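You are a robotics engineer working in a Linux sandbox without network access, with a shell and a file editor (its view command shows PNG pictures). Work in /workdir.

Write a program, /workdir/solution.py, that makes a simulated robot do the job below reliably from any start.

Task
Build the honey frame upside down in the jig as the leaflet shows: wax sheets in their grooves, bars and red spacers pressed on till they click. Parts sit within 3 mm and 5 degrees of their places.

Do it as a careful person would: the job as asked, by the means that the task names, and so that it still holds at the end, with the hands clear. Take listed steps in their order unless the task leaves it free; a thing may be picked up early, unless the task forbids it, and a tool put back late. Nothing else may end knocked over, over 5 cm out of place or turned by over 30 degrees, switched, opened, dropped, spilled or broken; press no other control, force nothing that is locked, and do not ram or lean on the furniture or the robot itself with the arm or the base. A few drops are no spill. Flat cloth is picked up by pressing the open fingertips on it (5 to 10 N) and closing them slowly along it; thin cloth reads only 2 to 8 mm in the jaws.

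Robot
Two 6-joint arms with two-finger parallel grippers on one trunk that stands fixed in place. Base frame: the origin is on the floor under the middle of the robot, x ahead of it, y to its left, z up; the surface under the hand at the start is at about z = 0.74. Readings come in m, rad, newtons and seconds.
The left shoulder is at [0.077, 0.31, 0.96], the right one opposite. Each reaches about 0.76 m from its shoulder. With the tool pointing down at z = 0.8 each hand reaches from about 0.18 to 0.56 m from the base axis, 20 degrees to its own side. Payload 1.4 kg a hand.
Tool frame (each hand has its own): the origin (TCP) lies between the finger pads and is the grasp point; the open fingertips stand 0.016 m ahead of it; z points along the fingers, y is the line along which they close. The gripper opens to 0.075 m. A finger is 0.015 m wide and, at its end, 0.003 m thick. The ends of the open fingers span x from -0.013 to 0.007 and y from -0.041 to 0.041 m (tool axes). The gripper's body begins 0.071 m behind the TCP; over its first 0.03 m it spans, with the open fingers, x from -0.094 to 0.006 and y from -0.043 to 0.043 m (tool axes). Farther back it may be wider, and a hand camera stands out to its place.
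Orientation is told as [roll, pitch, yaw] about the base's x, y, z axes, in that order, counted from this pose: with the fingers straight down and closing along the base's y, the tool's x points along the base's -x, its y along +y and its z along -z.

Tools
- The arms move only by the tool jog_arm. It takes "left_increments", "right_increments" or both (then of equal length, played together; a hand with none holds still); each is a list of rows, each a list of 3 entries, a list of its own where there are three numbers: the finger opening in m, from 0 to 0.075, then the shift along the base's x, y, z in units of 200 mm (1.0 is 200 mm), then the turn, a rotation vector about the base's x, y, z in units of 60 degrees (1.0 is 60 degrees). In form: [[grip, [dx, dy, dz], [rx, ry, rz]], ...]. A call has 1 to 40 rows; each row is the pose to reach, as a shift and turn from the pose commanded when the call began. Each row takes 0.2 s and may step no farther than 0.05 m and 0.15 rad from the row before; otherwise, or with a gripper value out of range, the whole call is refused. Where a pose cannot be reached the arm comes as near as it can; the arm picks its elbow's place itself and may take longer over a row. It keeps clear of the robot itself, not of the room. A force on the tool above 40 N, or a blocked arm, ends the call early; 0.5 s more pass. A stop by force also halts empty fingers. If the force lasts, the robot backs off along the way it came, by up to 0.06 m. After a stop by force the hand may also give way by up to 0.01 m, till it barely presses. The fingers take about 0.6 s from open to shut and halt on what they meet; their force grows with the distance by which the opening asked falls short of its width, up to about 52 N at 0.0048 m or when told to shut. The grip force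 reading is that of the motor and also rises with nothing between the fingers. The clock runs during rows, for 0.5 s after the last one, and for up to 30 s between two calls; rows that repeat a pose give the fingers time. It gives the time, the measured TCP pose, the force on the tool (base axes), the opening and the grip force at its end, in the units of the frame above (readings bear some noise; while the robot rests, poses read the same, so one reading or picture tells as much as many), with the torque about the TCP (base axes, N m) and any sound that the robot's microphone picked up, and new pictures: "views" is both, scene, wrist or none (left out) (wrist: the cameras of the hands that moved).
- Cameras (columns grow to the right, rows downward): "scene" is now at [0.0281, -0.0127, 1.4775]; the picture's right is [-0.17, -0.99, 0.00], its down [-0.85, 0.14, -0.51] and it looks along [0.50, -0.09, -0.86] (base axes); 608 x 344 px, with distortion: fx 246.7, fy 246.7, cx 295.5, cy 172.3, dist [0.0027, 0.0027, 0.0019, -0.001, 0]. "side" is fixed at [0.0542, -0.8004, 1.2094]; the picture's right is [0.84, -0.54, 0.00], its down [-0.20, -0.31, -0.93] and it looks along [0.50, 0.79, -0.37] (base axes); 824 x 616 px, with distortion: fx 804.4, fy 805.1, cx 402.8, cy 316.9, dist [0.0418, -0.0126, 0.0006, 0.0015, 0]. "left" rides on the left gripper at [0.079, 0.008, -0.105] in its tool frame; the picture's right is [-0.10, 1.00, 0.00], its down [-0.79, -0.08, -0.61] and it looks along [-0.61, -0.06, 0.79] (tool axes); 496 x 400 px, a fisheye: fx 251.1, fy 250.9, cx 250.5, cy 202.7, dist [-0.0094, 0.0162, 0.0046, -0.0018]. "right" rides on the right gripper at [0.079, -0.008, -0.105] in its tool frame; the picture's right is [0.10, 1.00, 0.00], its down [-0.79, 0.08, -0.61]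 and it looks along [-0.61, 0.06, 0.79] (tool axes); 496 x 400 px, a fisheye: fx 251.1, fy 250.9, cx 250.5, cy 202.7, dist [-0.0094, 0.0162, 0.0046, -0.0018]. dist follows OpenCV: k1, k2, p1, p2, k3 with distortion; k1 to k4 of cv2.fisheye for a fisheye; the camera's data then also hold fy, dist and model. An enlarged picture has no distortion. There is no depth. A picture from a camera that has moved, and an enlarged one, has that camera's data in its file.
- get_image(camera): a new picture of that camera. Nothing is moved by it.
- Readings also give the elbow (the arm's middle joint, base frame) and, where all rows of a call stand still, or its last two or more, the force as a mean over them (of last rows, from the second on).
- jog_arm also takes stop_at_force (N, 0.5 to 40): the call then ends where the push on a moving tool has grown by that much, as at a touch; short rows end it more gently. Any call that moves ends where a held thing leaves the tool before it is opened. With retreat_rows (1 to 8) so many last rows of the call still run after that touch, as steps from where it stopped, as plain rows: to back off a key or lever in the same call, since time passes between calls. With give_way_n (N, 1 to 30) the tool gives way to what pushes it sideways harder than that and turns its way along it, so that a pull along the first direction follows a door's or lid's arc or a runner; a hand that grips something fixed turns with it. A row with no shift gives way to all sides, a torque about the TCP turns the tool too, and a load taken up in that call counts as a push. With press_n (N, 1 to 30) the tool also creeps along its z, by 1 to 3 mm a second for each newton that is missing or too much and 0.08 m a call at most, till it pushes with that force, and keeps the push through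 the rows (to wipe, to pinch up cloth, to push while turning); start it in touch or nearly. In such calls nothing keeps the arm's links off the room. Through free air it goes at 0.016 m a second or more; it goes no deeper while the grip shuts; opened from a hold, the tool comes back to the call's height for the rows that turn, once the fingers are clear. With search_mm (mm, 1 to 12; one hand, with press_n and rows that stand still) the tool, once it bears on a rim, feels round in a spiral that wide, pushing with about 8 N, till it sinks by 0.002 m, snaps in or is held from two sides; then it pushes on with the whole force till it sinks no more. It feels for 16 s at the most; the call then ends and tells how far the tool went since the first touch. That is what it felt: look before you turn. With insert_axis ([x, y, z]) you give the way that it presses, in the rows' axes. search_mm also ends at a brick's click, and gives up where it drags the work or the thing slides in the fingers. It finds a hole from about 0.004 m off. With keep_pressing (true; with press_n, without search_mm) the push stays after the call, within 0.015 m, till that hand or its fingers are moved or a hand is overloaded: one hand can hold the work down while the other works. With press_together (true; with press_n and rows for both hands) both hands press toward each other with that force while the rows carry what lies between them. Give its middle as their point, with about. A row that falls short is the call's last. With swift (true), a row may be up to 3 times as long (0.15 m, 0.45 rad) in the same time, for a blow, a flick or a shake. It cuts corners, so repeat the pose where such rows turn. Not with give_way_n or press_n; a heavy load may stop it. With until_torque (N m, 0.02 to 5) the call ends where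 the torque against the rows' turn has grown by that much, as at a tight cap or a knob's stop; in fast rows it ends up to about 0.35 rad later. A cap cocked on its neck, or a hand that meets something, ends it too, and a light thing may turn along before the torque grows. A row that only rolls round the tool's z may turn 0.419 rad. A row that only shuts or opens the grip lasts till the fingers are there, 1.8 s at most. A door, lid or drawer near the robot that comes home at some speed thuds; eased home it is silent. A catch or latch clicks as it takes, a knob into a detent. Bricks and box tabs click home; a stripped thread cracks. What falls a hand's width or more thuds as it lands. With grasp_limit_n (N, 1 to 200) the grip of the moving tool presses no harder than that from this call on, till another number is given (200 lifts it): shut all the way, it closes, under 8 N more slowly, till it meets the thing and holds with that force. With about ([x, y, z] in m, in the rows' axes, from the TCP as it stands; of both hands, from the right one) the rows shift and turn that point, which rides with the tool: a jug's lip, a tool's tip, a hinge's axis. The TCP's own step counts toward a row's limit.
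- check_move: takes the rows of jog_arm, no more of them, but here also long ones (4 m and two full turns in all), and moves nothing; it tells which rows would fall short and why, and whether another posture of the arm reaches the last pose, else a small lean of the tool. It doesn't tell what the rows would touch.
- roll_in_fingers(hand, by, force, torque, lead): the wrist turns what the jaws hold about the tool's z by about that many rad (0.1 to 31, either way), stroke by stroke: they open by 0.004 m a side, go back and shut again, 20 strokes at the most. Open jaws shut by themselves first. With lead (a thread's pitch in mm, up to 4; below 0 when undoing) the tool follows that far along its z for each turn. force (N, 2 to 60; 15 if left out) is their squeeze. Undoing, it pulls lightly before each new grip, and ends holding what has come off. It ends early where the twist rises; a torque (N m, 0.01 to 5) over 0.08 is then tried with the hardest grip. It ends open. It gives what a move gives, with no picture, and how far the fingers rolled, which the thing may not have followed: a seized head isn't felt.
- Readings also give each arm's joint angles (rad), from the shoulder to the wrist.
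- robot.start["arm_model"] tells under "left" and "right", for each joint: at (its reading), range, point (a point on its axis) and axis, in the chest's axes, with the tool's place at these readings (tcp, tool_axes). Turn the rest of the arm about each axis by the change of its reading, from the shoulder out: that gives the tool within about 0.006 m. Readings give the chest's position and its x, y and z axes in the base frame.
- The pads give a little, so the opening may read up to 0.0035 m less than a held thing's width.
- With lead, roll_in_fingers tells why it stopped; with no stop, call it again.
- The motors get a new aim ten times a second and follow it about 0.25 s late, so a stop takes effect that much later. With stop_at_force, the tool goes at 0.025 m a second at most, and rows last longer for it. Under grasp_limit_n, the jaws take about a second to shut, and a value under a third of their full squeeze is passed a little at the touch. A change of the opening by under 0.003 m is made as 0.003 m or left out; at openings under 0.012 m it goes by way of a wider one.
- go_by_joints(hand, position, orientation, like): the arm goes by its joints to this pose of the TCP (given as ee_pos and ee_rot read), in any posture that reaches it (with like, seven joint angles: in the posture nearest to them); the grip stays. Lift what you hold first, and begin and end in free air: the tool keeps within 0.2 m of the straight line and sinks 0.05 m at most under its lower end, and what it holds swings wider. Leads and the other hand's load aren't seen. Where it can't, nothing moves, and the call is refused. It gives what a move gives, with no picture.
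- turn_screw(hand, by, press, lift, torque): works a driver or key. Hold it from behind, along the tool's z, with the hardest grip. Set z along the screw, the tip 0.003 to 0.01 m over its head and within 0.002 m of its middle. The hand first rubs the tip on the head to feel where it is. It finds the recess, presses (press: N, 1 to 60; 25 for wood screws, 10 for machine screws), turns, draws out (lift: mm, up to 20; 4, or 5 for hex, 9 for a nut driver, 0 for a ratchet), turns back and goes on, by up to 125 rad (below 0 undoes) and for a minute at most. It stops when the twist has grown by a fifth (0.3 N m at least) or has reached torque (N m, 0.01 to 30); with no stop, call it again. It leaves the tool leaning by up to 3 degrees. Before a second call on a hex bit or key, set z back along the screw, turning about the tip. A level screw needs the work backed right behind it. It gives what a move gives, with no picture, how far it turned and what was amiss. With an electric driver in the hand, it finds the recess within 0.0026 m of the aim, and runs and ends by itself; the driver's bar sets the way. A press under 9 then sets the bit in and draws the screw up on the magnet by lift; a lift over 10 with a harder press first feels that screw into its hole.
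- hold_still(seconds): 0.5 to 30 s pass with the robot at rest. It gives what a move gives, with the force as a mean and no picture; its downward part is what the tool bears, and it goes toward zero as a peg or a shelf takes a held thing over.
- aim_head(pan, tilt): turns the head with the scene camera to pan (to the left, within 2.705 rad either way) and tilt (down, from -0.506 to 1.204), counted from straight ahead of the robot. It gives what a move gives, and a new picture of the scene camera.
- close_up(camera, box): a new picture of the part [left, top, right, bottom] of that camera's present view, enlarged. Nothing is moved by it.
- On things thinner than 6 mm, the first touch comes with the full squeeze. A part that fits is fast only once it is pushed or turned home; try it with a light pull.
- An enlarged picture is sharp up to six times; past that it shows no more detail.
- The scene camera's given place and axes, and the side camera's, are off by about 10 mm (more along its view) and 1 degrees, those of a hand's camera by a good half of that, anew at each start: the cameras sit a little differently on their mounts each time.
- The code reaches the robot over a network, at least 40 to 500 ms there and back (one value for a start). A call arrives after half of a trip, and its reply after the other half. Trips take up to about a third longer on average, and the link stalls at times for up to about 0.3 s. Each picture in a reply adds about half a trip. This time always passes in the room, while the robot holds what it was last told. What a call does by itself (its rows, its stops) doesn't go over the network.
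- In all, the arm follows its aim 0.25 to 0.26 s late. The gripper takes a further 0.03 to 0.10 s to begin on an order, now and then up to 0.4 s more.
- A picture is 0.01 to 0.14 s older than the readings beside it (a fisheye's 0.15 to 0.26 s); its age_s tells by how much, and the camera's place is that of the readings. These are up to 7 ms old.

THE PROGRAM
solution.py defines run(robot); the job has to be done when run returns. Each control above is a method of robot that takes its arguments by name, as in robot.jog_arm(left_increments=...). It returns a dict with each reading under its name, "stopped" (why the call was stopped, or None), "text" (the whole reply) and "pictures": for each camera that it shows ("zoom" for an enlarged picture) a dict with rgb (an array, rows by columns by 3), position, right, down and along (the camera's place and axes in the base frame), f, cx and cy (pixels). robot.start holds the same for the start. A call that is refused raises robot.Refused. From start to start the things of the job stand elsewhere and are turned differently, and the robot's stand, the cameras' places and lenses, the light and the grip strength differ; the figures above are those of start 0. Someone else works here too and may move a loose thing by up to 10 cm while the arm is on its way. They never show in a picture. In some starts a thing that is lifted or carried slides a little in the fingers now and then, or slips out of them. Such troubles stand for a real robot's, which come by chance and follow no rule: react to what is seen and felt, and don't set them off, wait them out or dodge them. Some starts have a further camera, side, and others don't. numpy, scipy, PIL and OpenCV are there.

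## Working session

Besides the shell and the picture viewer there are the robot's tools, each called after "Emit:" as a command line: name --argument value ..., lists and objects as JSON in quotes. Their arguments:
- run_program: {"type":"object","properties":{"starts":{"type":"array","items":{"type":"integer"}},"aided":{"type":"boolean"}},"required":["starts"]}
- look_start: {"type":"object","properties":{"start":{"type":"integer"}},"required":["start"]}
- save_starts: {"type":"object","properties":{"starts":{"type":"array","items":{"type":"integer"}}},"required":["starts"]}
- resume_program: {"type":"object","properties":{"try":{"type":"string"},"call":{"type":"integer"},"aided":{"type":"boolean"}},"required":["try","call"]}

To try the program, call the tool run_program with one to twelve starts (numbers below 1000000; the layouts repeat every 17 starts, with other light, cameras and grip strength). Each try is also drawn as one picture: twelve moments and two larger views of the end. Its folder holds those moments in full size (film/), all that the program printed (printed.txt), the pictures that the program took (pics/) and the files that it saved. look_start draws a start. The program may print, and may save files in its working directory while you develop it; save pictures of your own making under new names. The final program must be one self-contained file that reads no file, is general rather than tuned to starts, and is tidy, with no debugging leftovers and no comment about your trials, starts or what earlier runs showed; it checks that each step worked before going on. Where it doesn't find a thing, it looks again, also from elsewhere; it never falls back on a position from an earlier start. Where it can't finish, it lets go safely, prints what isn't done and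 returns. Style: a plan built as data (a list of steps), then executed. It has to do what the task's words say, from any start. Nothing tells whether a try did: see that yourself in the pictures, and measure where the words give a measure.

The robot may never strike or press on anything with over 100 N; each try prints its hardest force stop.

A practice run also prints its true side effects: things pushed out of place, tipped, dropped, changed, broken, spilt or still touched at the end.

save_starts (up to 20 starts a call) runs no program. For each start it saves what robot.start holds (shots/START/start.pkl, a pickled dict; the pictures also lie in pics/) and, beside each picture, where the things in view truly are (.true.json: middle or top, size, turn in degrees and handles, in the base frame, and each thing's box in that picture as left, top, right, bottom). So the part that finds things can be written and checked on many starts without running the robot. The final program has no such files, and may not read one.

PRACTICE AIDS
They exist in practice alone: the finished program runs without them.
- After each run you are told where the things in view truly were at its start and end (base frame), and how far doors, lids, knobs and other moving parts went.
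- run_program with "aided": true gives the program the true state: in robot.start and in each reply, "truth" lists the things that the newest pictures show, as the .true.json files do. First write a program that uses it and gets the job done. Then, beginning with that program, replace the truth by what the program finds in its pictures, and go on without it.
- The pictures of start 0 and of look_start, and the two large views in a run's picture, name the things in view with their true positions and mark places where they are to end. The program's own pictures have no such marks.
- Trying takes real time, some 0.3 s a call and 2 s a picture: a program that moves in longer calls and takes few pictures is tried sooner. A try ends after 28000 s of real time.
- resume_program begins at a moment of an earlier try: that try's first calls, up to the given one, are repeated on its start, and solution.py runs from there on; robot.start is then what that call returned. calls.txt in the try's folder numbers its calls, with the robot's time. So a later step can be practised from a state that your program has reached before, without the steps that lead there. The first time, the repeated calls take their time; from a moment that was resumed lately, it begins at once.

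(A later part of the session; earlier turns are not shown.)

```bash
cd /workdir; cat src/i_hold.py; cat src/d_kin.py src/e_room.py
```

```text
# ---------------------------------------------------------------- choosing how to hold a part

@dataclass(eq=False)
class Berth:
    """A pose in which a part lies or is to lie, and how high it has to be lifted to be free there."""
    T: np.ndarray
    entry: float
    final: bool = False
    aloft: bool = False          # it goes from one hand to the other here
    taker: np.ndarray = None     # the room which that other hand needs


@dataclass(eq=False)
class Hold:
    arm: Arm
    tool: np.ndarray     # the tool's pose in the part's frame
    width: float         # 0 if the shut fingers only push on it
    cost: float


def gape(width):
    """How far the fingers are open as they go for a hold of that width."""
    return width + 0.022 if width else 0.0


DETOUR = 1.1    # the price of changing the hold on the way
REGRIP = 1.2    # the price of having to take hold anew to press a part home
REPEAT = 0.5    # the price of going for a part in a way that has been tried before


class Holds:
    """Many ways to hold a part that lies at T, as tool poses in its frame, with a width and a price for each.

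    The pads may meet it askew; once lifted it lies flat against them, and the tool has the settled pose.
    """

    def __init__(self, part, T, skewed=True):
        up, options = T[2, :3], []
        skews = [(0, 0)] + skewed * {RED: [(twist, 0) for twist in both_ways(10, 20)], SIDE: [], WAX: []}.get(
            part.kind, [(0, skew) for skew in both_ways(6, 11, 15, 18, 21, 24, 27)])
        angles = np.array([(*skew, lean) for skew in skews for lean in range(-95, 96, 5)]) * DEG
        for (point, axis, width), sign in itertools.product(part.kind.holds, BOTH):
            if abs(axis @ up) > 0.5:
                continue
            close = sign * axis
            down = unit(close * (close @ up) - up)
            tools, settled = np.tile(pose(vec(*point) * MM), (2, len(angles), 1, 1))
            for poses, turns in ((tools, angles), (settled, angles * Z)):
                poses[:, :3, :3] = np.c_[np.cross(close, down), close, down] @ Rotation.from_euler("ZXY", turns).as_matrix()
            tips = np.array([(x, y * (width / 2 + 2), 16 - PAD / MM, 1000) for x in (-4.1, 7) for y in BOTH]) * MM
            rise = np.maximum(TABLE_Z + 1.5 * MM - ((T @ tools)[:, 2] @ tips.T).min(1), 0)[:, None] * up
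            tools[:, :3, 3] += rise
            settled[:, :3, 3] += rise
            options.append((tools @ pose(-Z * PAD), settled @ pose(-Z * PAD), np.full(len(angles), width * MM),
                            1.5 * np.abs(angles[:, :2]).sum(1) + 12 * angles[:, 1] ** 4 + 0.1 * angles[:, 2] ** 2))
        self.tools, self.settled, self.widths, self.prices = map(np.concatenate, zip(*options))
        self.pads = (self.tools @ (0, 0, PAD, 1))[:, :3]

    def reach(self, arm, source, berth):
        """For each hold, the price of reaching it at the source and at the berth."""
        return (tightness(arm, source.T @ self.tools, source),
                np.min([tightness(arm, berth.T @ twin @ self.settled, berth) for twin in TWINS], axis=0))


class Pokes:
    """Many ways to set the shut fingertips on a point of a part's top, in the form of Holds."""

    def __init__(self, point):
        self.tools = aimed(point, range(0, 360, 20), (5, 15, 25, 35), range(0, 360, 20), 0.0) @ place(-1.5, 0, -16)
        self.tools[:, 2, 3] += np.abs(self.tools[:, 2, :2]) @ vec(5.5, 2.8) * MM
        self.settled, self.widths, self.prices = self.tools, np.zeros(len(self.tools)), 1 + self.tools[:, 2, 2]


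def holds_between(part, source, berth):
    if source.aloft:
        holds = Holds(part, berth.T, skewed=False)
        holds.prices += 4 * (part.bounds[1][2] - holds.pads[:, 2])
    else:
        holds = Holds(part, source.T)
    holds.prices += 2 * np.linalg.norm(np.cross(holds.pads - part.centre, source.T[2, :3]), axis=1)
    return holds


def tightness(arm, T, berth):
    """The price of tool poses for being near the joints' ends, in a berth and above it; fine work needs more room."""
    least = np.minimum(arm.slack(T), arm.slack(shifted(T, Z * (berth.entry + 0.012))))
    lack = np.maximum((0.27 if berth.final or berth.aloft else 0.17) - least, 0)
    return np.where(least < 0.03, np.inf, 16 * lack ** 2 + 6 * np.maximum(lack - 0.11, 0))


def nearness(free):
    return np.inf if free < 4 * MM else 60 * max(0.009 - free, 0)


def crowding(arm, room, T, opening):
    """The price of a tool pose for being near things."""
    return nearness(arm.clearance(room, arm.joints(T), opening, enough=0.02, grace=8 * MM))


def weakness(arm, T, point, newtons):
    """The price of pushing down at a point with the tool at T, which the soft wrist joints may not manage."""
    effort = newtons / arm.might(arm.joints(T), point)
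    return 0.35 * effort + 5 * max(effort - 0.85, 0)


def letting_go(arm, room, part, tool, width, berth):
    """The price of the best way to bring a part so held into a berth, and the pose in which it is then let go."""
    best = np.inf, None
    for twin in TWINS:
        end = berth.T @ twin
        price = tightness(arm, end @ tool, berth)
        if berth.final and part.kind.presses and price < best[0]:
            price += min(weakness(arm, end @ tool, apply(end @ tool, Z * PAD), part.kind.newtons), REGRIP)
        if berth.taker is not None and price < best[0]:
            price += nearness(apart(hand_balls(end @ tool, width + 0.014), berth.taker) - 0.012)
        for short in np.arange(0, 0.071 if part.kind is WAX and berth.final else 0.001, 0.01):
            if price + 8 * short < best[0]:
                cost = price + 8 * short + crowding(arm, room, shifted(end @ tool, Z * short), width + 0.012)
                best = min(best, (cost, shifted(end, Z * short)), key=lambda option: option[0])
    return best


def cheapest(cell, arms, part, T, holds, bounds, sequel, limit=np.inf):
    """The hold on a part at T that costs least with what follows.

    bounds(arm) gives the cost of reaching each hold, and one that its sequel cannot beat.
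    """
    itself, best = Room([Body("part", part.pieces)]), None
    for arm in arms:
        room, (first, least) = cell.room(arm, without=[part], alone=True), bounds(arm)
        first = first + holds.prices
        for k in np.argsort(first + least)[:800]:
            tool, width = holds.tools[k], holds.widths[k]
            if first[k] + least[k] >= limit:
                break
            if itself.clearance(np.c_[apply(tool, HAND_BALLS[:, :3]), HAND_BALLS[:, 3]], floor=-np.inf) < 0.012:
                continue
            cost = first[k] + crowding(arm, room, T @ tool, gape(width)) + REPEAT * sum(
                taker is arm and np.linalg.norm(gap(U, T @ tool) * (1, 1, 1, 0.05, 0.05, 0.05)) < 0.018 for taker, U in part.tried)
            cost += sequel(arm, holds.settled[k], width) if cost + least[k] < limit else np.inf
            if cost < limit:
                best, limit = Hold(arm, tool, width, cost), cost
    return best


def hold_to_carry(cell, arms, part, source, berth, limit=np.inf):
    """The best hold by which one of the arms takes the part from the source (None: its hand) to the berth, or None."""
    rooms = {arm: cell.room(arm, without=[part], alone=True) for arm in arms}
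    for room in rooms.values():
        room.balls = None

    def sequel(arm, tool, width):
        return letting_go(arm, rooms[arm], part, tool, width, berth)[0]

    if source is None:
        arm = cell.holder(part)
        cost = sequel(arm, inverse(arm.grip), arm.width) if arm in arms else np.inf
        return Hold(arm, inverse(arm.grip), arm.width, cost) if cost < limit else None
    holds = holds_between(part, source, berth)
    return cheapest(cell, arms, part, source.T, holds, lambda arm: holds.reach(arm, source, berth), sequel, limit)


def hold_to_press(cell, part, point, poke):
    """The best way to push a point of the part down, holding it or with shut fingers, or None."""
    holds, seat = Pokes(point) if poke else Holds(part, part.T, skewed=False), Berth(part.T, 0.01, final=True)
    if not poke:
        holds.prices += 12 * np.linalg.norm((holds.pads - point)[:, :2], axis=1)
    return cheapest(cell, cell.arms, part, part.T, holds,
                    lambda arm: (tightness(arm, part.T @ holds.tools, seat), np.zeros(len(holds.tools))),
                    lambda arm, tool, width: 2 * weakness(arm, part.T @ tool, apply(part.T @ tool, Z * PAD), part.kind.newtons))


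def where_it_lies(cell, part):
    room = Room([cell.bench] + [other for other in cell.parts if other is not part])
    free = (rise for rise in np.arange(0.008, 0.14, 0.004) if room.clearance(part.balls(shifted(part.T, Z * rise))) > 3 * MM)
    return Berth(part.T, next(free, 0.14))


def stops_for(cell, part):
    """Berths on the free table in front of the jig, and in the air above it."""
    room, stops = Room([cell.bench] + [other for other in cell.parts if other is not part]), []
    for x, y, yaw in itertools.product((-90, -130), range(-300, 301, 60), {RED: range(0, 180, 30), TOP: (0,), BOTTOM: (0,)}.get(part.kind, ())):
        T = cell.bench.T @ place(x, y, 0) @ pose(R=turn(Z * yaw * DEG))
        if room.clearance(part.balls(T), floor=-np.inf) > 0.035 and cell.table.bare(apply(T, part.rim)):
            stops.append(Berth(T, 0.004))
    attitudes = [turn(Z * yaw * DEG) @ turn(lean * 30 * DEG) for yaw in range(0, 180, 45)
                 for lean in (0 * X, *both_ways(X, Y))] * (part.kind in (SIDE, WAX))
    for middle, R in itertools.product([vec(0.34, y, z) for y in (-0.07, 0, 0.07) for z in (0.87, 0.93)], attitudes):
        T = pose(middle - R @ part.centre, R)
        if room.clearance(part.balls(T)) > 0.03:
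            stops.append(Berth(T, 0.0, aloft=True))
    return stops


def least_costs(cell, part, source, berth):
    """For each arm, a cost that no hold from source to berth can beat."""
    if source is None:
        return np.array([0 if arm.held is part else np.inf for arm in cell.arms])
    holds = holds_between(part, source, berth)
    return np.array([(holds.prices + sum(holds.reach(arm, source, berth))).min() for arm in cell.arms])


def next_leg(cell, part, source, seat):
    """Where to take the part next on its way to its seat, and by which hold; it changes hands between if that helps."""
    hold = hold_to_carry(cell, cell.arms, part, source, seat)
    best, limit, relays = (seat, hold), hold.cost - DETOUR if hold else 6.0, []
    for stop in stops_for(cell, part) if limit > 0 else ():
        first, onward = least_costs(cell, part, source, stop), least_costs(cell, part, stop, seat)
        relays += [(first[i] + onward[j], first[i], stop, cell.arms[i], cell.arms[j])
                   for i, j in itertools.product((0, 1), (0, 1)) if i != j or not stop.aloft]
    for rank, (least, least_first, stop, giver, taker) in enumerate(sorted(relays, key=lambda option: option[0])):
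        if least + (0.02 * rank if best[1] else 0) >= limit:
            break
        onward = hold_to_carry(cell, [taker], part, stop, seat, limit - least_first)
        if onward and stop.aloft:
            stop = Berth(stop.T, 0.0, aloft=True, taker=hand_balls(stop.T @ onward.tool, gape(onward.width)))
        first = onward and hold_to_carry(cell, [giver], part, source, stop, limit - onward.cost)
        if first:
            best, limit = (stop, first), first.cost + onward.cost - 0.15
    if best[1] is None and source is None:
        return refuge(cell, part)
    if best[1] is None:
        raise Trouble(f"no hand can bring the {part.name} to its place")
    return best


def refuge(cell, part):
    """Where a part that is in the hand can best be left, with that hold: where it was taken, or on the table."""
    berths = [part.source] * (part.source is not None) + [stop for stop in stops_for(cell, part) if not stop.aloft]
    options = [(berth, hold_to_carry(cell, cell.arms, part, None, berth)) for berth in berths]
    if not any(hold for _, hold in options):
        raise Trouble(f"the {part.name} cannot be set down as it is held")
    return min(options, key=lambda option: option[1].cost if option[1] else np.inf)


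# ---------------------------------------------------------------- the arms' geometry

DOWN = np.diag([-1.0, 1.0, -1.0])
UPPER_ARM, FOREARM, WRIST_LINK, WRIST_TO_TCP = 0.264, vec(0.245, 0, 0.06), 0.074, vec(0.044, 0, 0.166)
LIMITS = np.array([(-2.5, 2.5), (-1.53, 2.05), (-1.53, 1.48), (-3.1, -0.04), (-1.53, 1.53), (-2.05, 2.05)])
STIFFNESS = vec(80, 80, 80, 11, 11, 11)    # N m / rad
LEAD = 0.115                               # the farthest that the tool may aim ahead of where it is
STRAIGHT = -np.arctan2(FOREARM[0], FOREARM[2])


def chain(side, q):
    """The tool's pose at joint angles q, with a point on each joint's axis and that axis."""
    hub = vec(0.06, 0.3 * side, 0.96)
    R1 = turn(Z * q[0])
    R2, R3, R4 = (R1 @ turn(Y * angle) for angle in np.cumsum(q[1:4]))
    R5 = R4 @ turn(X * q[4])
    R = R5 @ turn(Z * q[5]) @ DOWN
    shoulder = hub + R1[:, 0] * 0.02
    elbow = shoulder + R2[:, 2] * UPPER_ARM
    knuckle = elbow + R3 @ FOREARM
    wrist = knuckle - R4[:, 2] * WRIST_LINK
    return (pose(wrist + R @ WRIST_TO_TCP, R), np.array([hub, shoulder, elbow, knuckle, wrist, wrist]),
            np.array([Z, R1[:, 1], R1[:, 1], R1[:, 1], R4[:, 0], R5[:, 2]]))


def link_poses(side, q):
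    """The poses of the upper arm, the forearm and the wrist."""
    _, shoulder, elbow, _, wrist, _ = chain(side, q)[1]
    return [pose(p, turn(Z * q[0]) @ turn(Y * angle)) for p, angle in zip((shoulder, elbow, wrist), np.cumsum(q[1:4]))]


def jacobian(side, q, point=None):
    T, points, axes = chain(side, q)
    return np.c_[np.cross(axes, (T[:3, 3] if point is None else point) - points), axes].T


def softness(side, q, point):
    """How far (m) the tool has to aim beyond a point for each newton with which it is to push down there."""
    J = jacobian(side, q, point)[:3]
    return np.linalg.norm(jacobian(side, q)[:3] @ (J[2] / STIFFNESS))


def joints_for(side, T):
    """Joint angles for tool poses; out of reach the arm is straight."""
    R = T[..., :3, :3]
    x, y, z = np.moveaxis(T[..., :3, 3] - R @ WRIST_TO_TCP - vec(0.06, 0.3 * side, 0.96), -1, 0)
    swing = np.arctan2(y, x)
    R, c, s = R @ DOWN, np.cos(swing)[..., None], np.sin(swing)[..., None]
    radial, lateral = c * R[..., 0, :] + s * R[..., 1, :], c * R[..., 1, :] - s * R[..., 0, :]
    pitch = np.arctan2(radial[..., 2], R[..., 2, 2])
    out = np.hypot(x, y) - 0.02 + WRIST_LINK * np.sin(pitch)
    up = z + WRIST_LINK * np.cos(pitch)
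    fore = np.linalg.norm(FOREARM)
    cosine = (out ** 2 + up ** 2 - UPPER_ARM ** 2 - fore ** 2) / (2 * UPPER_ARM * fore)
    bend = np.arccos(np.clip(cosine, -1, 1))
    lift = np.arctan2(out, up) - np.arctan2(fore * np.sin(bend), UPPER_ARM + fore * np.cos(bend))
    elbow = STRAIGHT + bend
    return np.stack([swing, lift, elbow, pitch - lift - elbow, np.arcsin(np.clip(-lateral[..., 2], -1, 1)),
                     np.arctan2(lateral[..., 0], lateral[..., 1])], -1)


def slack(q):
    """How far (rad) the tightest joint stays from its end; 0.05 m of reach to spare counts like 0.2 rad."""
    bend = q[..., 2] - STRAIGHT
    return np.min([np.minimum(q - LIMITS[:, 0], LIMITS[:, 1] - q).min(-1), 2.012 - 2 * np.cos(bend / 2), bend - 0.1], 0)


# ---------------------------------------------------------------- keeping clear

def finger_points():
    """Points on the faces of the finger on the tool's +y side."""
    points = []
    for z in (16, 11, 5, -2, -11, -20, -29, -38, -47, -55, -62):
        back, front, inner, outer = (np.interp(-z, -FINGER_SECTIONS[:, 0], column) for column in FINGER_SECTIONS.T[1:])
        points += [(x, y, z) for x in np.linspace(back, front, int((front - back) / 10) + 2) for y in (inner, outer)]
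    return np.array(points) * MM


FINGER_POINTS = finger_points()
HAND_BALLS = np.array([(x, y, -80, 17) for x in (-80, -62, -44, -26, -8) for y in (-32, -11, 11, 32)]
                      + [(-44, 0, z, 39) for z in (-115, -140, -165)]
                      + [(x, 0, -120, 10) for x in (0, 12, 24, 36, 48, 60)]
                      + [(88 + x, y, -117 + z, 11) for x, z in ((1.4, 9.8), (9.8, -1.4), (-1.4, -9.8), (-9.8, 1.4))
                         for y in (-16, 0, 16)]) * MM


def hand_balls(T, opening, grace=0.0):
    """The hand as rows of x, y, z and radius; grace lifts the fingers, which may be close to what is under them."""
    finger = FINGER_POINTS + Y * opening / 2
    fingers = apply(T, np.vstack([finger, finger * (1, -1, 1)])) + Z * grace
    return np.vstack([np.c_[fingers, np.zeros(len(fingers))], np.c_[apply(T, HAND_BALLS[:, :3]), HAND_BALLS[:, 3]]])


LINK_BALLS = [np.array(balls) * MM for balls in (
    [(0, 0, z, r) for z, r in ((0, 60), (66, 55), (132, 55), (198, 55), (264, 65))],
    [(25, 0, 50, 60), (70, 0, 60, 50), (115, 0, 60, 46), (160, 0, 60, 45), (205, 0, 60, 44), (245, 0, 60, 42)],
    [(0, 0, 0, 42), (0, 0, 37, 40), (60, 0, 0, 38), (79, 0, 0, 38), (55, 0, 22, 36), (79, 0, 20, 36)])]


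def link_balls(poses):
    """The links as balls; the first five are the upper arm."""
    return np.vstack([np.c_[apply(T, balls[:, :3]), balls[:, 3]] for T, balls in zip(poses, LINK_BALLS)])


def apart(a, b):
    return (cdist(a[:, :3], b[:, :3]) - a[:, 3:] - b[:, 3]).min()


class Room:
    """Boxes and balls to keep clear of, above the table."""

    def __init__(self, bodies, balls=None):
        boxes = [(body.T, low, high) for body in bodies for low, high in body.boxes]
        self.axes = np.array([T[:3, :3] for T, _, _ in boxes])
        self.middles = np.array([apply(T, (low + high) / 2) for T, low, high in boxes])
        self.halves = np.array([(high - low) / 2 for _, low, high in boxes])
        self.balls = balls

    def distances(self, points, which=slice(None)):
        out = np.abs((points[None] - self.middles[which, None]) @ self.axes[which]) - self.halves[which, None]
        return np.sqrt((np.maximum(out, 0) ** 2).sum(2)) + np.minimum(out.max(2), 0)

    def clearance(self, balls, enough=0.04, floor=TABLE_Z):
        """The least distance of the balls from anything, up to enough."""
        points, radii = balls[:, :3], balls[:, 3]
        least = min(enough, (points[:, 2] - radii).min() - floor)
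        middle = (points.min(0) + points.max(0)) / 2
        reach = (np.linalg.norm(points - middle, axis=1) + radii).max() + enough
        near = np.flatnonzero(self.distances(middle[None])[:, 0] < reach)
        if len(near):
            least = min(least, (self.distances(points, near) - radii).min())
        if self.balls is not None:
            near = self.balls[np.linalg.norm(self.balls[:, :3] - middle, axis=1) - self.balls[:, 3] < reach]
            if len(near):
                least = min(least, apart(balls, near))
        return least
```

```bash
cd /workdir; cat dev/hooks.py dev/lib.py; cat /tmp/t6.py; cat tools/L.sh tools/sum.sh; cat /tmp/ed.py; ls runs 2>/dev/null | tail -5; ls
```

```text
# development-only instrumentation, exec'd after lib.py inside a try
import os,builtins,traceback
LOG=open('log.txt','w',buffering=1); COUNT=[0]; CLOCK=[0]; LAST=[None]; TRUTH=[None]; SAVE=[True]; GROUPS=[[]]
def note(*a): builtins.print(f'{CLOCK[0]:6.1f}',*a,file=LOG)
CELL_=[None]
def print(*a):
    if a[0]=='setback:' and CELL_[0].bench: pickle.dump(dump(CELL_[0]),open(f'setback{CLOCK[0]:.0f}.pkl','wb'))
    note('PRINT',*a)
    if a[0]!='done:': builtins.print(f'{CLOCK[0]:.0f}',*[str(x)[:110] for x in a])
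SC=np.array([1e3]*3+[180/np.pi]*3)
def A(v,p=1): return np.array2string(np.asarray(v),precision=p,suppress_small=True,max_line_width=200).replace('  ',' ').replace('  ',' ').replace('[ ','[')
def snap(groups,views=None):
    views=views or list(dict.fromkeys(g.view for g in groups))
    if views:
        COUNT[0]+=1; ims=[draw(v,groups,1,1.15) for v in views]
        W=np.zeros((max(i.shape[0] for i in ims),sum(i.shape[1] for i in ims),3),np.uint8); x=0
        for i in ims: W[:i.shape[0],x:x+i.shape[1]]=i; x+=i.shape[1]
        cv2.imwrite(f'v{COUNT[0]:03d}.jpg',W[...,::-1],[1,85])
    return f'v{COUNT[0]:03d}'
def wrap(cls,name,after=None,before=None):
    glob_=isinstance(cls,dict); f=cls[name] if glob_ else getattr(cls,name)
    def g(*a,**k):
        b=before(*a,**k) if before else None
        r=f(*a,**k)
        if after: after(r,b,*a,**k)
        return r
    if glob_: cls[name]=g
    else: setattr(cls,name,g)
def inb(cell,T): return A(gap(np.eye(4),inverse(cell.bench.T)@T)*SC)
def share(groups):
    n=sum(g.matches(1.2).max(1).sum() for g in groups); w=sum(g.worth.sum() for g in groups); return f'{n/max(w,1):.2f}/{w:.0f}'
RATED=[]
def fit_a(g,b,views,targets,*a,**k):
    FITS[0]+=1; LASTFIT[0]=(g,views,targets); c=CELL_[0]; t=targets[0]
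    if len(targets)==1 and isinstance(t,Part) and t not in c.parts and agreement(g,t)>0.3: RATED.append(f"{agreement(g,t):.2f}/{evidence(g):.0f}@{(apply(inverse(c.bench.T),t.middle())*1e3).round().astype(int).tolist()}u{t.T[2,2]:.0f}".replace(' ',''))
LASTFIT=[None]; GUESSES=[]
FITS=[0]; wrap(globals(),'fit',fit_a)
def guess_a(r,b,c,*a):
    g,views,targets=LASTFIT[0]
    GUESSES.append((r.odds,g,{t:agreement(g,t) for t in targets if isinstance(t,Part)},{v:share([x for x in g if x.view is v and not (isinstance(x.body,Part) and not x.body.seated)]) for v in views},{t:share([x for x in g if x.body is t]) for t in targets},r.strays))
wrap(Cell,'guess',guess_a)
def vdump(v): return {k_:(cv2.imencode('.png',v_)[1] if k_=='rgb' else v_) for k_,v_ in v.__dict__.items() if k_!='smooth'}
def dump(c):
    cams={}
    for cam in [c.head]+c.arms:
        d={k:v for k,v in cam.__dict__.items() if k not in('robot','reply','whole','fingers','palm','links','held')}
        d['whole']={k:v for k,v in cam.whole.__dict__.items() if k not in('smooth','rgb')}; h=getattr(cam,'held',None); d['held']=c.parts.index(h) if h in c.parts else None; cams[cam.name]=d
    return dict(cams=cams,parts=[(p.kind.name,p.T,p.seated) for p in c.parts],lost=[p.lost for p in c.parts],bench=c.bench.T,backdrop=[b.T for b in c.backdrop if b.name=='backdrop'],truth=TRUTH[0],clock=CLOCK[0])
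def look_b(c,shots,doubts,**k):
    FITS[0]=0; GUESSES.clear()
    return ([cam.eye() for cam,v in shots],{p:p.T.copy() for p in doubts},time.process_time(),SAVE[0] and pickle.dumps(dict(dump(c),shots=[(cam.name,vdump(v)) for cam,v in shots if v],doubts=[(c.parts.index(p),b) for p,b in doubts.items() if p in c.parts])))
def look_a(found,b,c,shots,doubts,**k):
    t=time.process_time()-b[2]
    if not GUESSES: return
    GROUPS[:]=max(GUESSES,key=lambda g:g[0])[1:]; groups=GROUPS[0]
    n=snap(groups,[v for cam,v in shots if v])
    s=' '.join(f"{cam.name[0]}:{GROUPS[2].get(v)} d{np.linalg.norm(gap(e,cam.eye())[:3])*1e3:.1f}" for (cam,v),e in zip(shots,b[0]) if v)
    note(n,s,*[f"| {p.name} {'' if p in found else 'NOT '}{GROUPS[1].get(p,0):.2f} {GROUPS[3].get(p)} {inb(c,p.T)} mv{np.linalg.norm(gap(T,p.T)[:3])*1e3:.1f}" for p,T in b[1].items()],f'f{FITS[0]} t{t:.1f}',*[f'stray {k.name} {v}' for k,v in GROUPS[4].items()])
    if SAVE[0]: open(f'{n}.pkl','wb').write(b[3])
wrap(Cell,'look',look_a,look_b)
wrap(Cell,'find_lens',lambda g,b,c,arm: note('lens',arm.name,A(gap(b,arm.lens)*SC)),lambda c,arm:arm.lens.copy())
wrap(Cell,'find_bench',lambda ok,b,c,v: note(snap(LASTFIT[0][0]),'bench',ok and f'{agreement(LASTFIT[0][0],c.bench):.2f}',ok and A(gap(np.eye(4),c.bench.T)*SC)))
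wrap(Cell,'find',lambda ok,b,c,p,cam,view,*a,**k: note('find',p.name,cam.name,snap([],[view]) if b[2] else '',ok and inb(c,p.T),ok and truth(c,p),'|',*RATED,f't{time.process_time()-b[1]:.0f}'),lambda c,*a:(RATED.clear(),time.process_time(),c.table is not None))
def route_a(w,b,c,arm,goal,*a,**k):
    t=time.process_time()-b
    if w is None or t>2.5: note('route',arm.name,None if w is None else len(w),*a,f't{t:.1f}')
wrap(Cell,'stand_off',lambda s,b,c,arm,T: s.any() and note('  off',arm.name[0],'start' if T is arm.T else 'goal',A(s*1e3,0),*[f'{arm.clearance(c.room(arm),arm.joints(U),laden=True)*1e3:.0f}' for U in (T,shifted(T,s))]))
wrap(Arm,'aim_here',lambda r,b,a: note('aim_here',a.name[0],A((a.q-a.aim)*1e3,0)))
wrap(Cell,'route',route_a,lambda *a,**k:time.process_time())
def read_a(r,b,arm,reply):
    CLOCK[0]=reply['clock']; LAST[0]=reply
    for line in reply['text'].split('\n'):
        if not line.startswith(('left_','right_','clock','chest','head pan','left joints','right joints','truth','picture','stops so far')) and line.strip(): note('   >>',line[:260])
wrap(Arm,'read',read_a)
def g6(a,b): return A(gap(a,b)*SC)
def st(arm): return f"w{arm.width*1e3:.1f} F{A(arm.force)}"
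wrap(Arm,'steady',lambda r,b,a,T,*k,**kw: note('  steady',a.name[0],g6(T,a.T),f'miss{a.miss(T)*1e3:.1f}',st(a),'sag',A(a.sag*1e3,0),f'{CLOCK[0]-b:.0f}s'),lambda *a,**k:CLOCK[0])
wrap(Arm,'slide',lambda r,b,a,T,*k,**kw: (a.held and 'point' in kw) or note('  slide',a.name[0],g6(T,a.T),f'miss{a.miss(T)*1e3:.1f}',st(a),*([f'push {-k[2][2]:.0f}'] if len(k)>2 else [])))
wrap(Arm,'travel',lambda r,b,a,qs,*k,**kw: note('  travel',a.name[0],len(qs),A(qs[-1],2),A((a.q-qs[-1])*1e3,0),st(a)))
wrap(Arm,'set_opening',lambda r,b,a,o,**kw: note('  jaws',a.name[0],f'{o*1e3:.0f}',st(a),LAST[0][a.name+'_grip_force']))
KINDS={'frame spacer':RED,'grooved top bar':TOP,'side bar':SIDE,'thin bottom bar':BOTTOM,'wax foundation sheet':WAX}
def truth(cell,part):
    """true pose of the thing nearest to part, in the bench frame (aided runs)"""
    th=[t for t in (TRUTH[0] or []) if KINDS.get(t['name']) is part.kind]
    if not th: return ''
    y0=round((cell.bench.T[1,3]+0.03)/0.05)*0.05-0.03; c=apply(inverse(cell.bench.T),part.middle())
    t=min(th,key=lambda t:np.linalg.norm(np.array(t['centre'])-(0.465,y0,.74)-c))
    return f"TRUE {A((np.array(t['centre'])-(0.465,y0,.74))*1e3)} yaw {t['yaw']} tilt {t['tilt']} est {A(c*1e3)}"
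class Tap:
    def __init__(s,r): s._r=r; s.start=r.start; s.Refused=r.Refused; s.n=0
    def __getattr__(s,n):
        f=getattr(s._r,n)
        def g(**k):
            r=f(**k); s.n+=1
            if r.get('truth'): TRUTH[0]=r['truth']['things'] if isinstance(r['truth'],dict) else r['truth']
            return r
        return g
def desc(h,p):
    if not h: return 'NONE'
    T=p.T@h.tool; return f"{h.arm.name[0]}{h.cost:.2f}@{(apply(h.tool,Z*.01)*1e3).round().astype(int).tolist()} w{h.width*1e3:.0f} t{np.degrees(np.arccos(-T[2,2])):.0f} k{np.degrees(np.arcsin(abs(T[2,1]))):.0f}".replace(', ',',')
def lag(a):
    g=gap(chain(a.side,a.q)[0],chain(a.side,a.aim)[0]); return f'{np.linalg.norm(g[:3]):.3f} {np.linalg.norm(g[3:]):.2f}'
wrap(Hands,'bring',lambda r,b,c,arm,T,*a,**k: note('    part',inb(c,arm.held.T),A(k['force']) if 'force' in k else '',st(arm),*(['lag',lag(arm)] if np.linalg.norm(k.get('force',0))>5 else [])))
for _n in ('grasp','lift','put','press','let_go','hand_over'):
    wrap(Hands,_n,(lambda n:lambda r,b,c,*a,**k: note('==',n,'done',f'clicks {c.clicks()}' if n=='press' else f'purchase {a[0].purchase()*1e3:.1f}' if n in('lift','put') else '',truth(c,b) if b else ''))(_n),lambda c,x,*a,**k: x if isinstance(x,Part) else x.held)
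wrap(globals(),'next_leg',lambda r,b,c,p,src,seat: note('#####',p.name,'SEAT' if r[0] is seat else 'via',inb(c,r[0].T),desc(r[1],p),f't{time.process_time()-b:.1f}'),lambda *a:time.process_time())
wrap(globals(),'hold_to_press',lambda h,b,c,p,pt,poke: note('### press',p.name,A(pt*1e3),'poke'*poke,desc(h,p)))
wrap(Cell,'__init__',lambda r,b,c,robot: CELL_.__setitem__(0,c))
_run=run
LAYOUT=[None]; SETUP=[lambda s:None]
def run(robot):
    for k in range(17):
        if np.allclose(pickle.load(open(f'/workdir/shots/{k}/start.pkl','rb'))['right_ee_pos'],robot.start['right_ee_pos'],atol=0.004): LAYOUT[0]=k
    note('layout',LAYOUT[0]); SETUP[0](LAYOUT[0])
    try: _run(Tap(robot))
    except BaseException: note(traceback.format_exc()); raise
    finally: note('END cpu',round(time.process_time()))
import sys,pickle,time,glob,json
for _f in sorted(glob.glob('/workdir/src/[a-y]_*.py')): exec(compile(open(_f).read(),_f,'exec'))
np.set_printoptions(precision=2,suppress=True,linewidth=170)
def draw(v,groups,scale=2,gain=1.2):
    im=cv2.resize(np.clip(v.rgb*gain,0,255).astype(np.uint8),None,fx=scale,fy=scale,interpolation=cv2.INTER_CUBIC)
    for g in groups:
        if g.view is not v: continue
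        uv=v.project(apply(g.body.T,g.local))[0]; m=g.matches(1.2).max(1)/g.worth if hasattr(g,'quality') else np.zeros(len(uv))
        for u,k in zip(uv,m):
            cv2.circle(im,tuple(np.rint(((u+0.5)*scale-0.5)*16).astype(int)),18,(0,60,255) if k>0.4 else (255,0,60),-1,cv2.LINE_AA,4)
    return im
def tile(ims,n,out):
    h=max(i.shape[0] for i in ims); w=max(i.shape[1] for i in ims); W=np.zeros((h*((len(ims)+n-1)//n),w*n,3),np.uint8)
    for k,i in enumerate(ims): W[(k//n)*h:(k//n)*h+i.shape[0],(k%n)*w:(k%n)*w+i.shape[1]]=i
    cv2.imwrite(out,W[...,::-1])
def read_pose(r,h): return pose(r[h+'_ee_pos'],Rotation.from_euler('xyz',r[h+'_ee_rot']).as_matrix()@DOWN)
def true_things(s):
    seen={}
    for f in glob.glob(f'/workdir/shots/{s%17}/pics/*.true.json'):
        for th in json.load(open(f))['things']: seen[(th['name'],tuple(th['centre']))]=th
    return [seen[k] for k in sorted(seen)]
def true_world(s):
    th=true_things(s); y0=min(t['centre'][1] for t in th if t['name']=='side bar')-0.285
    B=[Body('bench',BENCH,pose((.465,y0,.74)))]
    for t in th:
        sh={'frame spacer':SPACER,'grooved top bar':TOP_BAR,'side bar':SIDE_BAR,'thin bottom bar':BOTTOM_BAR,'wax foundation sheet':SHEET}.get(t['name'])
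        if sh: B.append(Body(t['name'],sh,pose((*t['centre'][:2],t['foot_top_z'][0]),turn(Z*(t['yaw']+90)*DEG))))
    return B
import re,glob,sys,numpy as np
kind=sys.argv[1]
for d in sorted(glob.glob('/workdir/runs/028_start*')+glob.glob('/workdir/runs/032_start*')):
    cur=None; seq=[]
    def flush(tag):
        global seq
        if seq and cur and cur[0]==kind: print(d.split('/')[-1].replace('_start','_'),f'{cur[1]:4.0f}',cur[2],' '.join(seq),tag)
        seq=[]
    for l in open(d+'/log.txt'):
        m=re.search(r'##### (\w+).* SEAT \[ ?\S+ +(\S+) .*\] ([lr])\S+ w\d+ (t\d+)',l)
        if m: flush('?'); cur=(m.group(1),float(m.group(2)),m.group(3)+m.group(4))
        elif '#####' in l: cur=None
        m=re.search(r'part \[([^\]]*)\]',l)
        if m and cur:
            v=[float(x) for x in m.group(1).split()]; seq.append(f'{v[0]:.0f},{v[1]-cur[1]:.0f},{v[2]:.0f}'.replace('-0,','0,'))
        elif 'put done' in l: flush('ok')
        elif re.search(r' v\d\d\d ',l): flush('FAIL')
#!/bin/bash
# L.sh run start t0 t1
awk -v a=$3 -v b=$4 '$1+0>=a && $1+0<=b' /workdir/runs/$1_start$2/log.txt | sed -E 's/\[-0\. -0\. -0\.\]//; s/ +/ /g; s/-0\. /0 /g; s/\. / /g; s/\.\]/]/g' | cut -c1-${5:-190}
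#!/bin/bash
# sum.sh RUN : one line per start
for d in /workdir/runs/$1_start*; do s=${d##*start}; echo "$s L$((s%17)) snaps $(grep -o 'heard:.*' $d/log.txt | grep -o 'snap' | wc -l) pops $(grep -o 'heard:.*' $d/log.txt | grep -o 'pop' | wc -l) thud $(grep -c thud $d/log.txt) done $(grep -c 'PRINT done' $d/log.txt) setb $(grep -c 'PRINT setback' $d/log.txt) via $(grep -c '##### .* via' $d/log.txt) repress $(grep -c '### press' $d/log.txt) noroute $(grep -c 'route.*None' $d/log.txt) leant $(grep -c 'leant' $d/log.txt) purch $(grep 'lift done' $d/log.txt | grep -o 'purchase [-0-9.]*' | cut -d' ' -f2 | cut -d. -f1 | tr '\n' ' ') $(tail -1 $d/log.txt | sed 's/ \+/ /g')"; done
def sub(f,a,b,n=1):
    s=open(f).read(); assert s.count(a)>=1,(f,a); open(f,'w').write(s.replace(a,b) if n==0 else s.replace(a,b,n))
def cut(f,a,b,new):
    s=open(f).read(); i=s.index(a); j=s.index(b,i+1) if b else len(s); open(f,'w').write(s[:i]+new+s[j:])
032_start37
032_start38
032_start40
032_start43
032_start44
dev
log.txt
pics
runs
shots
solution.py
src
start0
tools
```

```bash
cd /workdir; python3 /tmp/t6.py side | cut -c1-200
```

```text
028_34 -174 lt80 0,-3,36 0,2,32 -1,1,24 1,1,22 0,0,22 ok
028_34 -174 lt80 0,1,23 1,0,22 ?
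028_34    0 lt25 0,2,33 -2,-2,31 -1,0,25 -1,0,21 0,0,21 ok
028_34  174 lt15 -1,3,35 -2,-2,28 0,0,24 0,0,22 0,0,22 ok
028_36 -174 lt65 0,-2,32 0,1,28 0,-2,24 2,-1,22 1,-1,22 ok
028_36    0 lt25 0,0,34 4,-7,36 2,-10,36 3,-8,36 2,-8,35 0,2,47 FAIL
028_36    0 lt25 0,2,33 -2,-2,30 1,0,22 0,0,21 0,-2,21 ok
028_36  174 lt15 0,3,34 -1,-2,29 1,0,22 0,-1,21 ok
028_37 -174 lt80 -2,-2,33 0,2,27 2,-3,30 2,-4,29 2,-3,29 1,-3,43 FAIL
028_37 -174 lt80 0,-4,35 -1,0,29 0,0,24 0,-1,22 0,-1,22 ok
028_37 -174 rt40 1,-3,35 -3,2,31 -2,2,23 -2,3,21 0,2,22 ok
028_37    0 lt30 -1,2,33 -1,-1,27 1,1,20 ok
028_37  174 lt5 -1,3,36 0,-1,31 0,1,26 0,1,25 0,0,24 0,0,24 -2,4,41 FAIL
028_37  174 lt5 0,3,36 -1,-2,32 0,1,27 1,1,26 1,0,26 1,0,26 2,2,46 FAIL
028_37  174 lt5 2,2,35 -1,-1,31 0,1,24 0,1,22 0,1,22 ok
028_38 -174 lt80 1,-2,35 0,2,31 1,1,24 1,0,22 1,0,22 ok
028_38    0 lt30 0,2,36 2,-8,36 0,-10,36 1,-8,34 1,-8,34 0,4,45 FAIL
028_38    0 lt30 0,1,36 0,-7,36 3,-8,36 3,-8,35 3,-8,35 -1,2,43 FAIL
028_38    0 lt30 0,1,32 -2,-1,32 1,0,32 0,0,31 0,0,31 2,0,48 FAIL
028_38    0 lt30 3,1,33 2,-2,32 4,0,32 3,0,31 3,0,30 0,2,47 FAIL
028_38    0 lt30 -2,4,36 -2,-2,30 0,1,24 0,-1,22 0,0,21 ok
028_38  174 lt15 -1,4,33 0,-1,30 0,1,25 0,0,22 0,0,22 ok
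028_39 -174 lt45 -1,-3,34 -2,1,31 -1,0,25 0,0,22 0,0,22 ok
028_39 -174 lt45 -4,1,25 ?
028_39    0 lt15 0,2,38 -2,-1,28 0,1,24 -1,0,23 -1,0,23 -1,0,23 ok
028_39  174 lt5 2,3,34 2,-2,32 3,1,32 3,0,31 2,0,31 1,3,44 FAIL
028_39  174 lt5 1,1,34 -2,-2,30 1,2,23 0,0,21 0,1,21 ok
028_40 -174 lt80 0,-4,35 0,1,32 1,-3,30 2,-3,30 1,-5,29 2,-5,29 0,-2,43 FAIL
028_40 -174 lt80 2,-5,38 0,2,31 0,0,26 1,-1,22 2,-1,23 1,-1,22 0,0,22 ok
028_40 -174 lt80 0,0,21 ?
028_40    0 lt25 0,3,34 -2,-1,28 1,0,20 ok
028_40  174 lt5 0,3,32 -1,-2,30 1,1,23 0,0,21 ok
028_41 -174 lt65 1,-4,34 0,2,29 1,-1,23 1,-2,22 0,0,22 ok
028_41    0 lt20 1,2,35 -1,-1,30 0,1,20 ok
028_41  174 lt0 1,2,35 1,-2,31 0,1,23 1,1,21 0,0,21 ok
028_42 -174 lt70 0,-4,37 -1,2,32 4,-2,33 2,-3,32 4,-2,32 -1,-2,41 FAIL
028_42 -174 lt70 -1,1,33 -1,2,32 0,1,26 1,0,24 1,0,22 2,0,24 2,1,22 1,-1,22 ok
028_42 -174 lt70 0,0,22 ?
028_42    0 lt25 -1,4,36 1,-6,36 3,-10,36 4,-9,35 4,-9,35 -1,4,43 FAIL
028_42    0 lt25 -1,1,31 -1,-1,29 0,2,20 ok
028_42  174 lt20 -1,3,33 -2,-2,28 0,0,23 0,-1,22 1,0,23 0,0,22 0,-2,22 ok
028_43 -174 lt80 0,-3,35 -1,1,30 0,0,24 0,-1,22 1,0,24 0,0,21 ok
028_43    0 lt30 1,2,35 0,-6,36 4,-5,35 5,-6,35 5,-5,34 -2,3,44 FAIL
028_43    0 lt30 1,2,35 1,-9,35 2,-6,35 3,-7,34 3,-6,33 0,3,45 FAIL
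028_43    0 lt30 0,3,36 2,-10,36 3,-8,36 2,-7,35 2,-7,35 0,2,46 FAIL
028_43    0 lt30 0,4,36 -1,-1,26 1,0,21 ok
028_43  174 lt0 2,2,35 1,-8,30 6,-7,28 6,-6,27 7,-7,26 -1,2,46 FAIL
028_43  174 lt0 0,4,31 1,-5,30 7,-8,27 7,-8,27 8,-8,27 7,-8,26 3,1,47 FAIL
028_43  174 lt0 -1,5,33 1,-8,27 4,-10,26 3,-8,25 4,-8,25 3,0,46 FAIL
028_43  174 lt0 0,4,36 0,-6,30 -1,1,24 0,1,24 1,0,23 2,-4,24 ok
028_43  174 lt35 -2,4,34 0,-1,30 -2,1,22 0,0,21 0,0,21 ok
028_44 -174 rt75 -1,-3,33 -3,2,30 -2,0,22 -1,-1,21 ok
028_44 -174 rt75 1,0,21 ?
028_44    0 lt45 0,3,36 -2,-1,30 1,1,24 0,0,21 0,-1,22 ok
028_45 -174 rt70 -1,-3,33 -2,2,29 0,0,21 1,0,21 ok
028_45 -174 rt70 0,-1,22 ?
028_45    0 lt55 -1,2,36 -1,-2,31 0,0,25 1,-2,22 0,0,21 ok
028_45    0 lt55 1,0,22 ?
028_45  174 lt20 0,3,32 -2,0,29 1,1,22 0,1,21 ok
032_35 -174 rt80 1,-4,32 -1,1,30 -1,0,21 1,0,21 ok
032_35    0 lt45 1,2,35 -2,-2,30 1,1,25 1,0,22 1,0,21 ok
032_35  174 lt15 0,2,33 -2,-2,29 1,0,23 0,0,21 -1,-1,22 ok
032_37 -174 lt80 0,-2,34 1,2,29 0,0,24 0,0,23 1,0,22 ok
032_37 -174 lt80 1,-1,21 ?
032_37    0 lt25 1,4,36 -1,0,31 1,1,23 1,0,21 1,-1,21 ok
032_37  174 lt5 2,3,36 2,-6,36 7,-10,36 8,-10,35 7,-10,35 0,2,45 FAIL
032_37  174 lt5 0,3,33 -1,-1,29 0,0,22 0,1,21 ok
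032_38 -174 lt80 -1,-1,32 0,2,32 -1,0,27 2,0,22 0,-1,22 ok
032_38    0 lt30 2,2,36 -1,-3,29 1,0,21 ok
032_38  174 lt15 0,3,35 2,-4,36 8,-7,35 8,-3,32 8,-4,32 8,-4,32 3,1,45 FAIL
032_38  174 lt15 5,1,47 6,-1,47 7,1,47 7,1,47 7,1,47 7,0,47 FAIL
032_38  174 lt15 4,2,44 3,-1,44 4,1,44 4,1,44 3,0,44 0,0,44 FAIL
032_38  174 lt15 2,2,44 1,-1,44 3,1,44 3,1,44 3,0,43 3,0,44 FAIL
032_38  174 lt15 4,0,46 3,-2,46 4,0,47 3,0,46 4,0,46 2,-1,47 FAIL
032_38  174 lt19 2,3,41 0,-1,37 3,1,36 3,0,36 2,-1,36 -1,2,43 FAIL
032_38  174 lt19 1,3,42 2,-2,37 3,0,36 3,0,36 3,0,36 -2,3,43 FAIL
032_38  174 lt19 2,3,41 2,0,41 2,0,36 2,-1,36 2,0,36 2,-1,35 0,4,44 FAIL
032_38  174 lt19 6,1,38 5,-2,37 8,0,37 8,0,37 8,-1,36 2,2,45 FAIL
032_38  174 lt19 -2,4,34 -3,-1,30 2,1,26 3,-1,25 2,-1,25 2,-1,25 0,4,43 FAIL
032_38  174 lt19 74,211,30 74,211,20 74,213,9 74,212,9 74,212,9 74,212,8 ok
032_40 -174 lt80 0,-3,35 0,2,30 -1,0,24 -1,-1,22 1,0,23 0,0,22 -1,-1,22 ok
032_40 -174 lt80 1,-1,22 ?
032_40    0 lt30 1,2,33 -1,-1,28 1,1,20 ok
032_40  174 lt5 1,3,34 -1,-2,29 2,1,23 0,0,21 1,0,22 ok
032_43 -174 lt80 1,-4,35 1,2,30 -1,0,23 1,0,22 1,0,22 ok
032_43    0 lt30 2,2,36 -2,-1,27 1,1,20 ok
032_43  174 lt0 1,3,35 -1,-2,30 0,1,23 1,0,21 0,-1,21 ok
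032_44 -174 rt75 -1,-4,33 -2,1,29 -1,0,21 1,1,22 ok
032_44    0 lt45 -1,3,36 -2,-1,26 1,1,22 1,1,21 ok
032_44  174 lt15 1,4,34 -1,-2,29 -1,2,23 -1,0,21 ok
```

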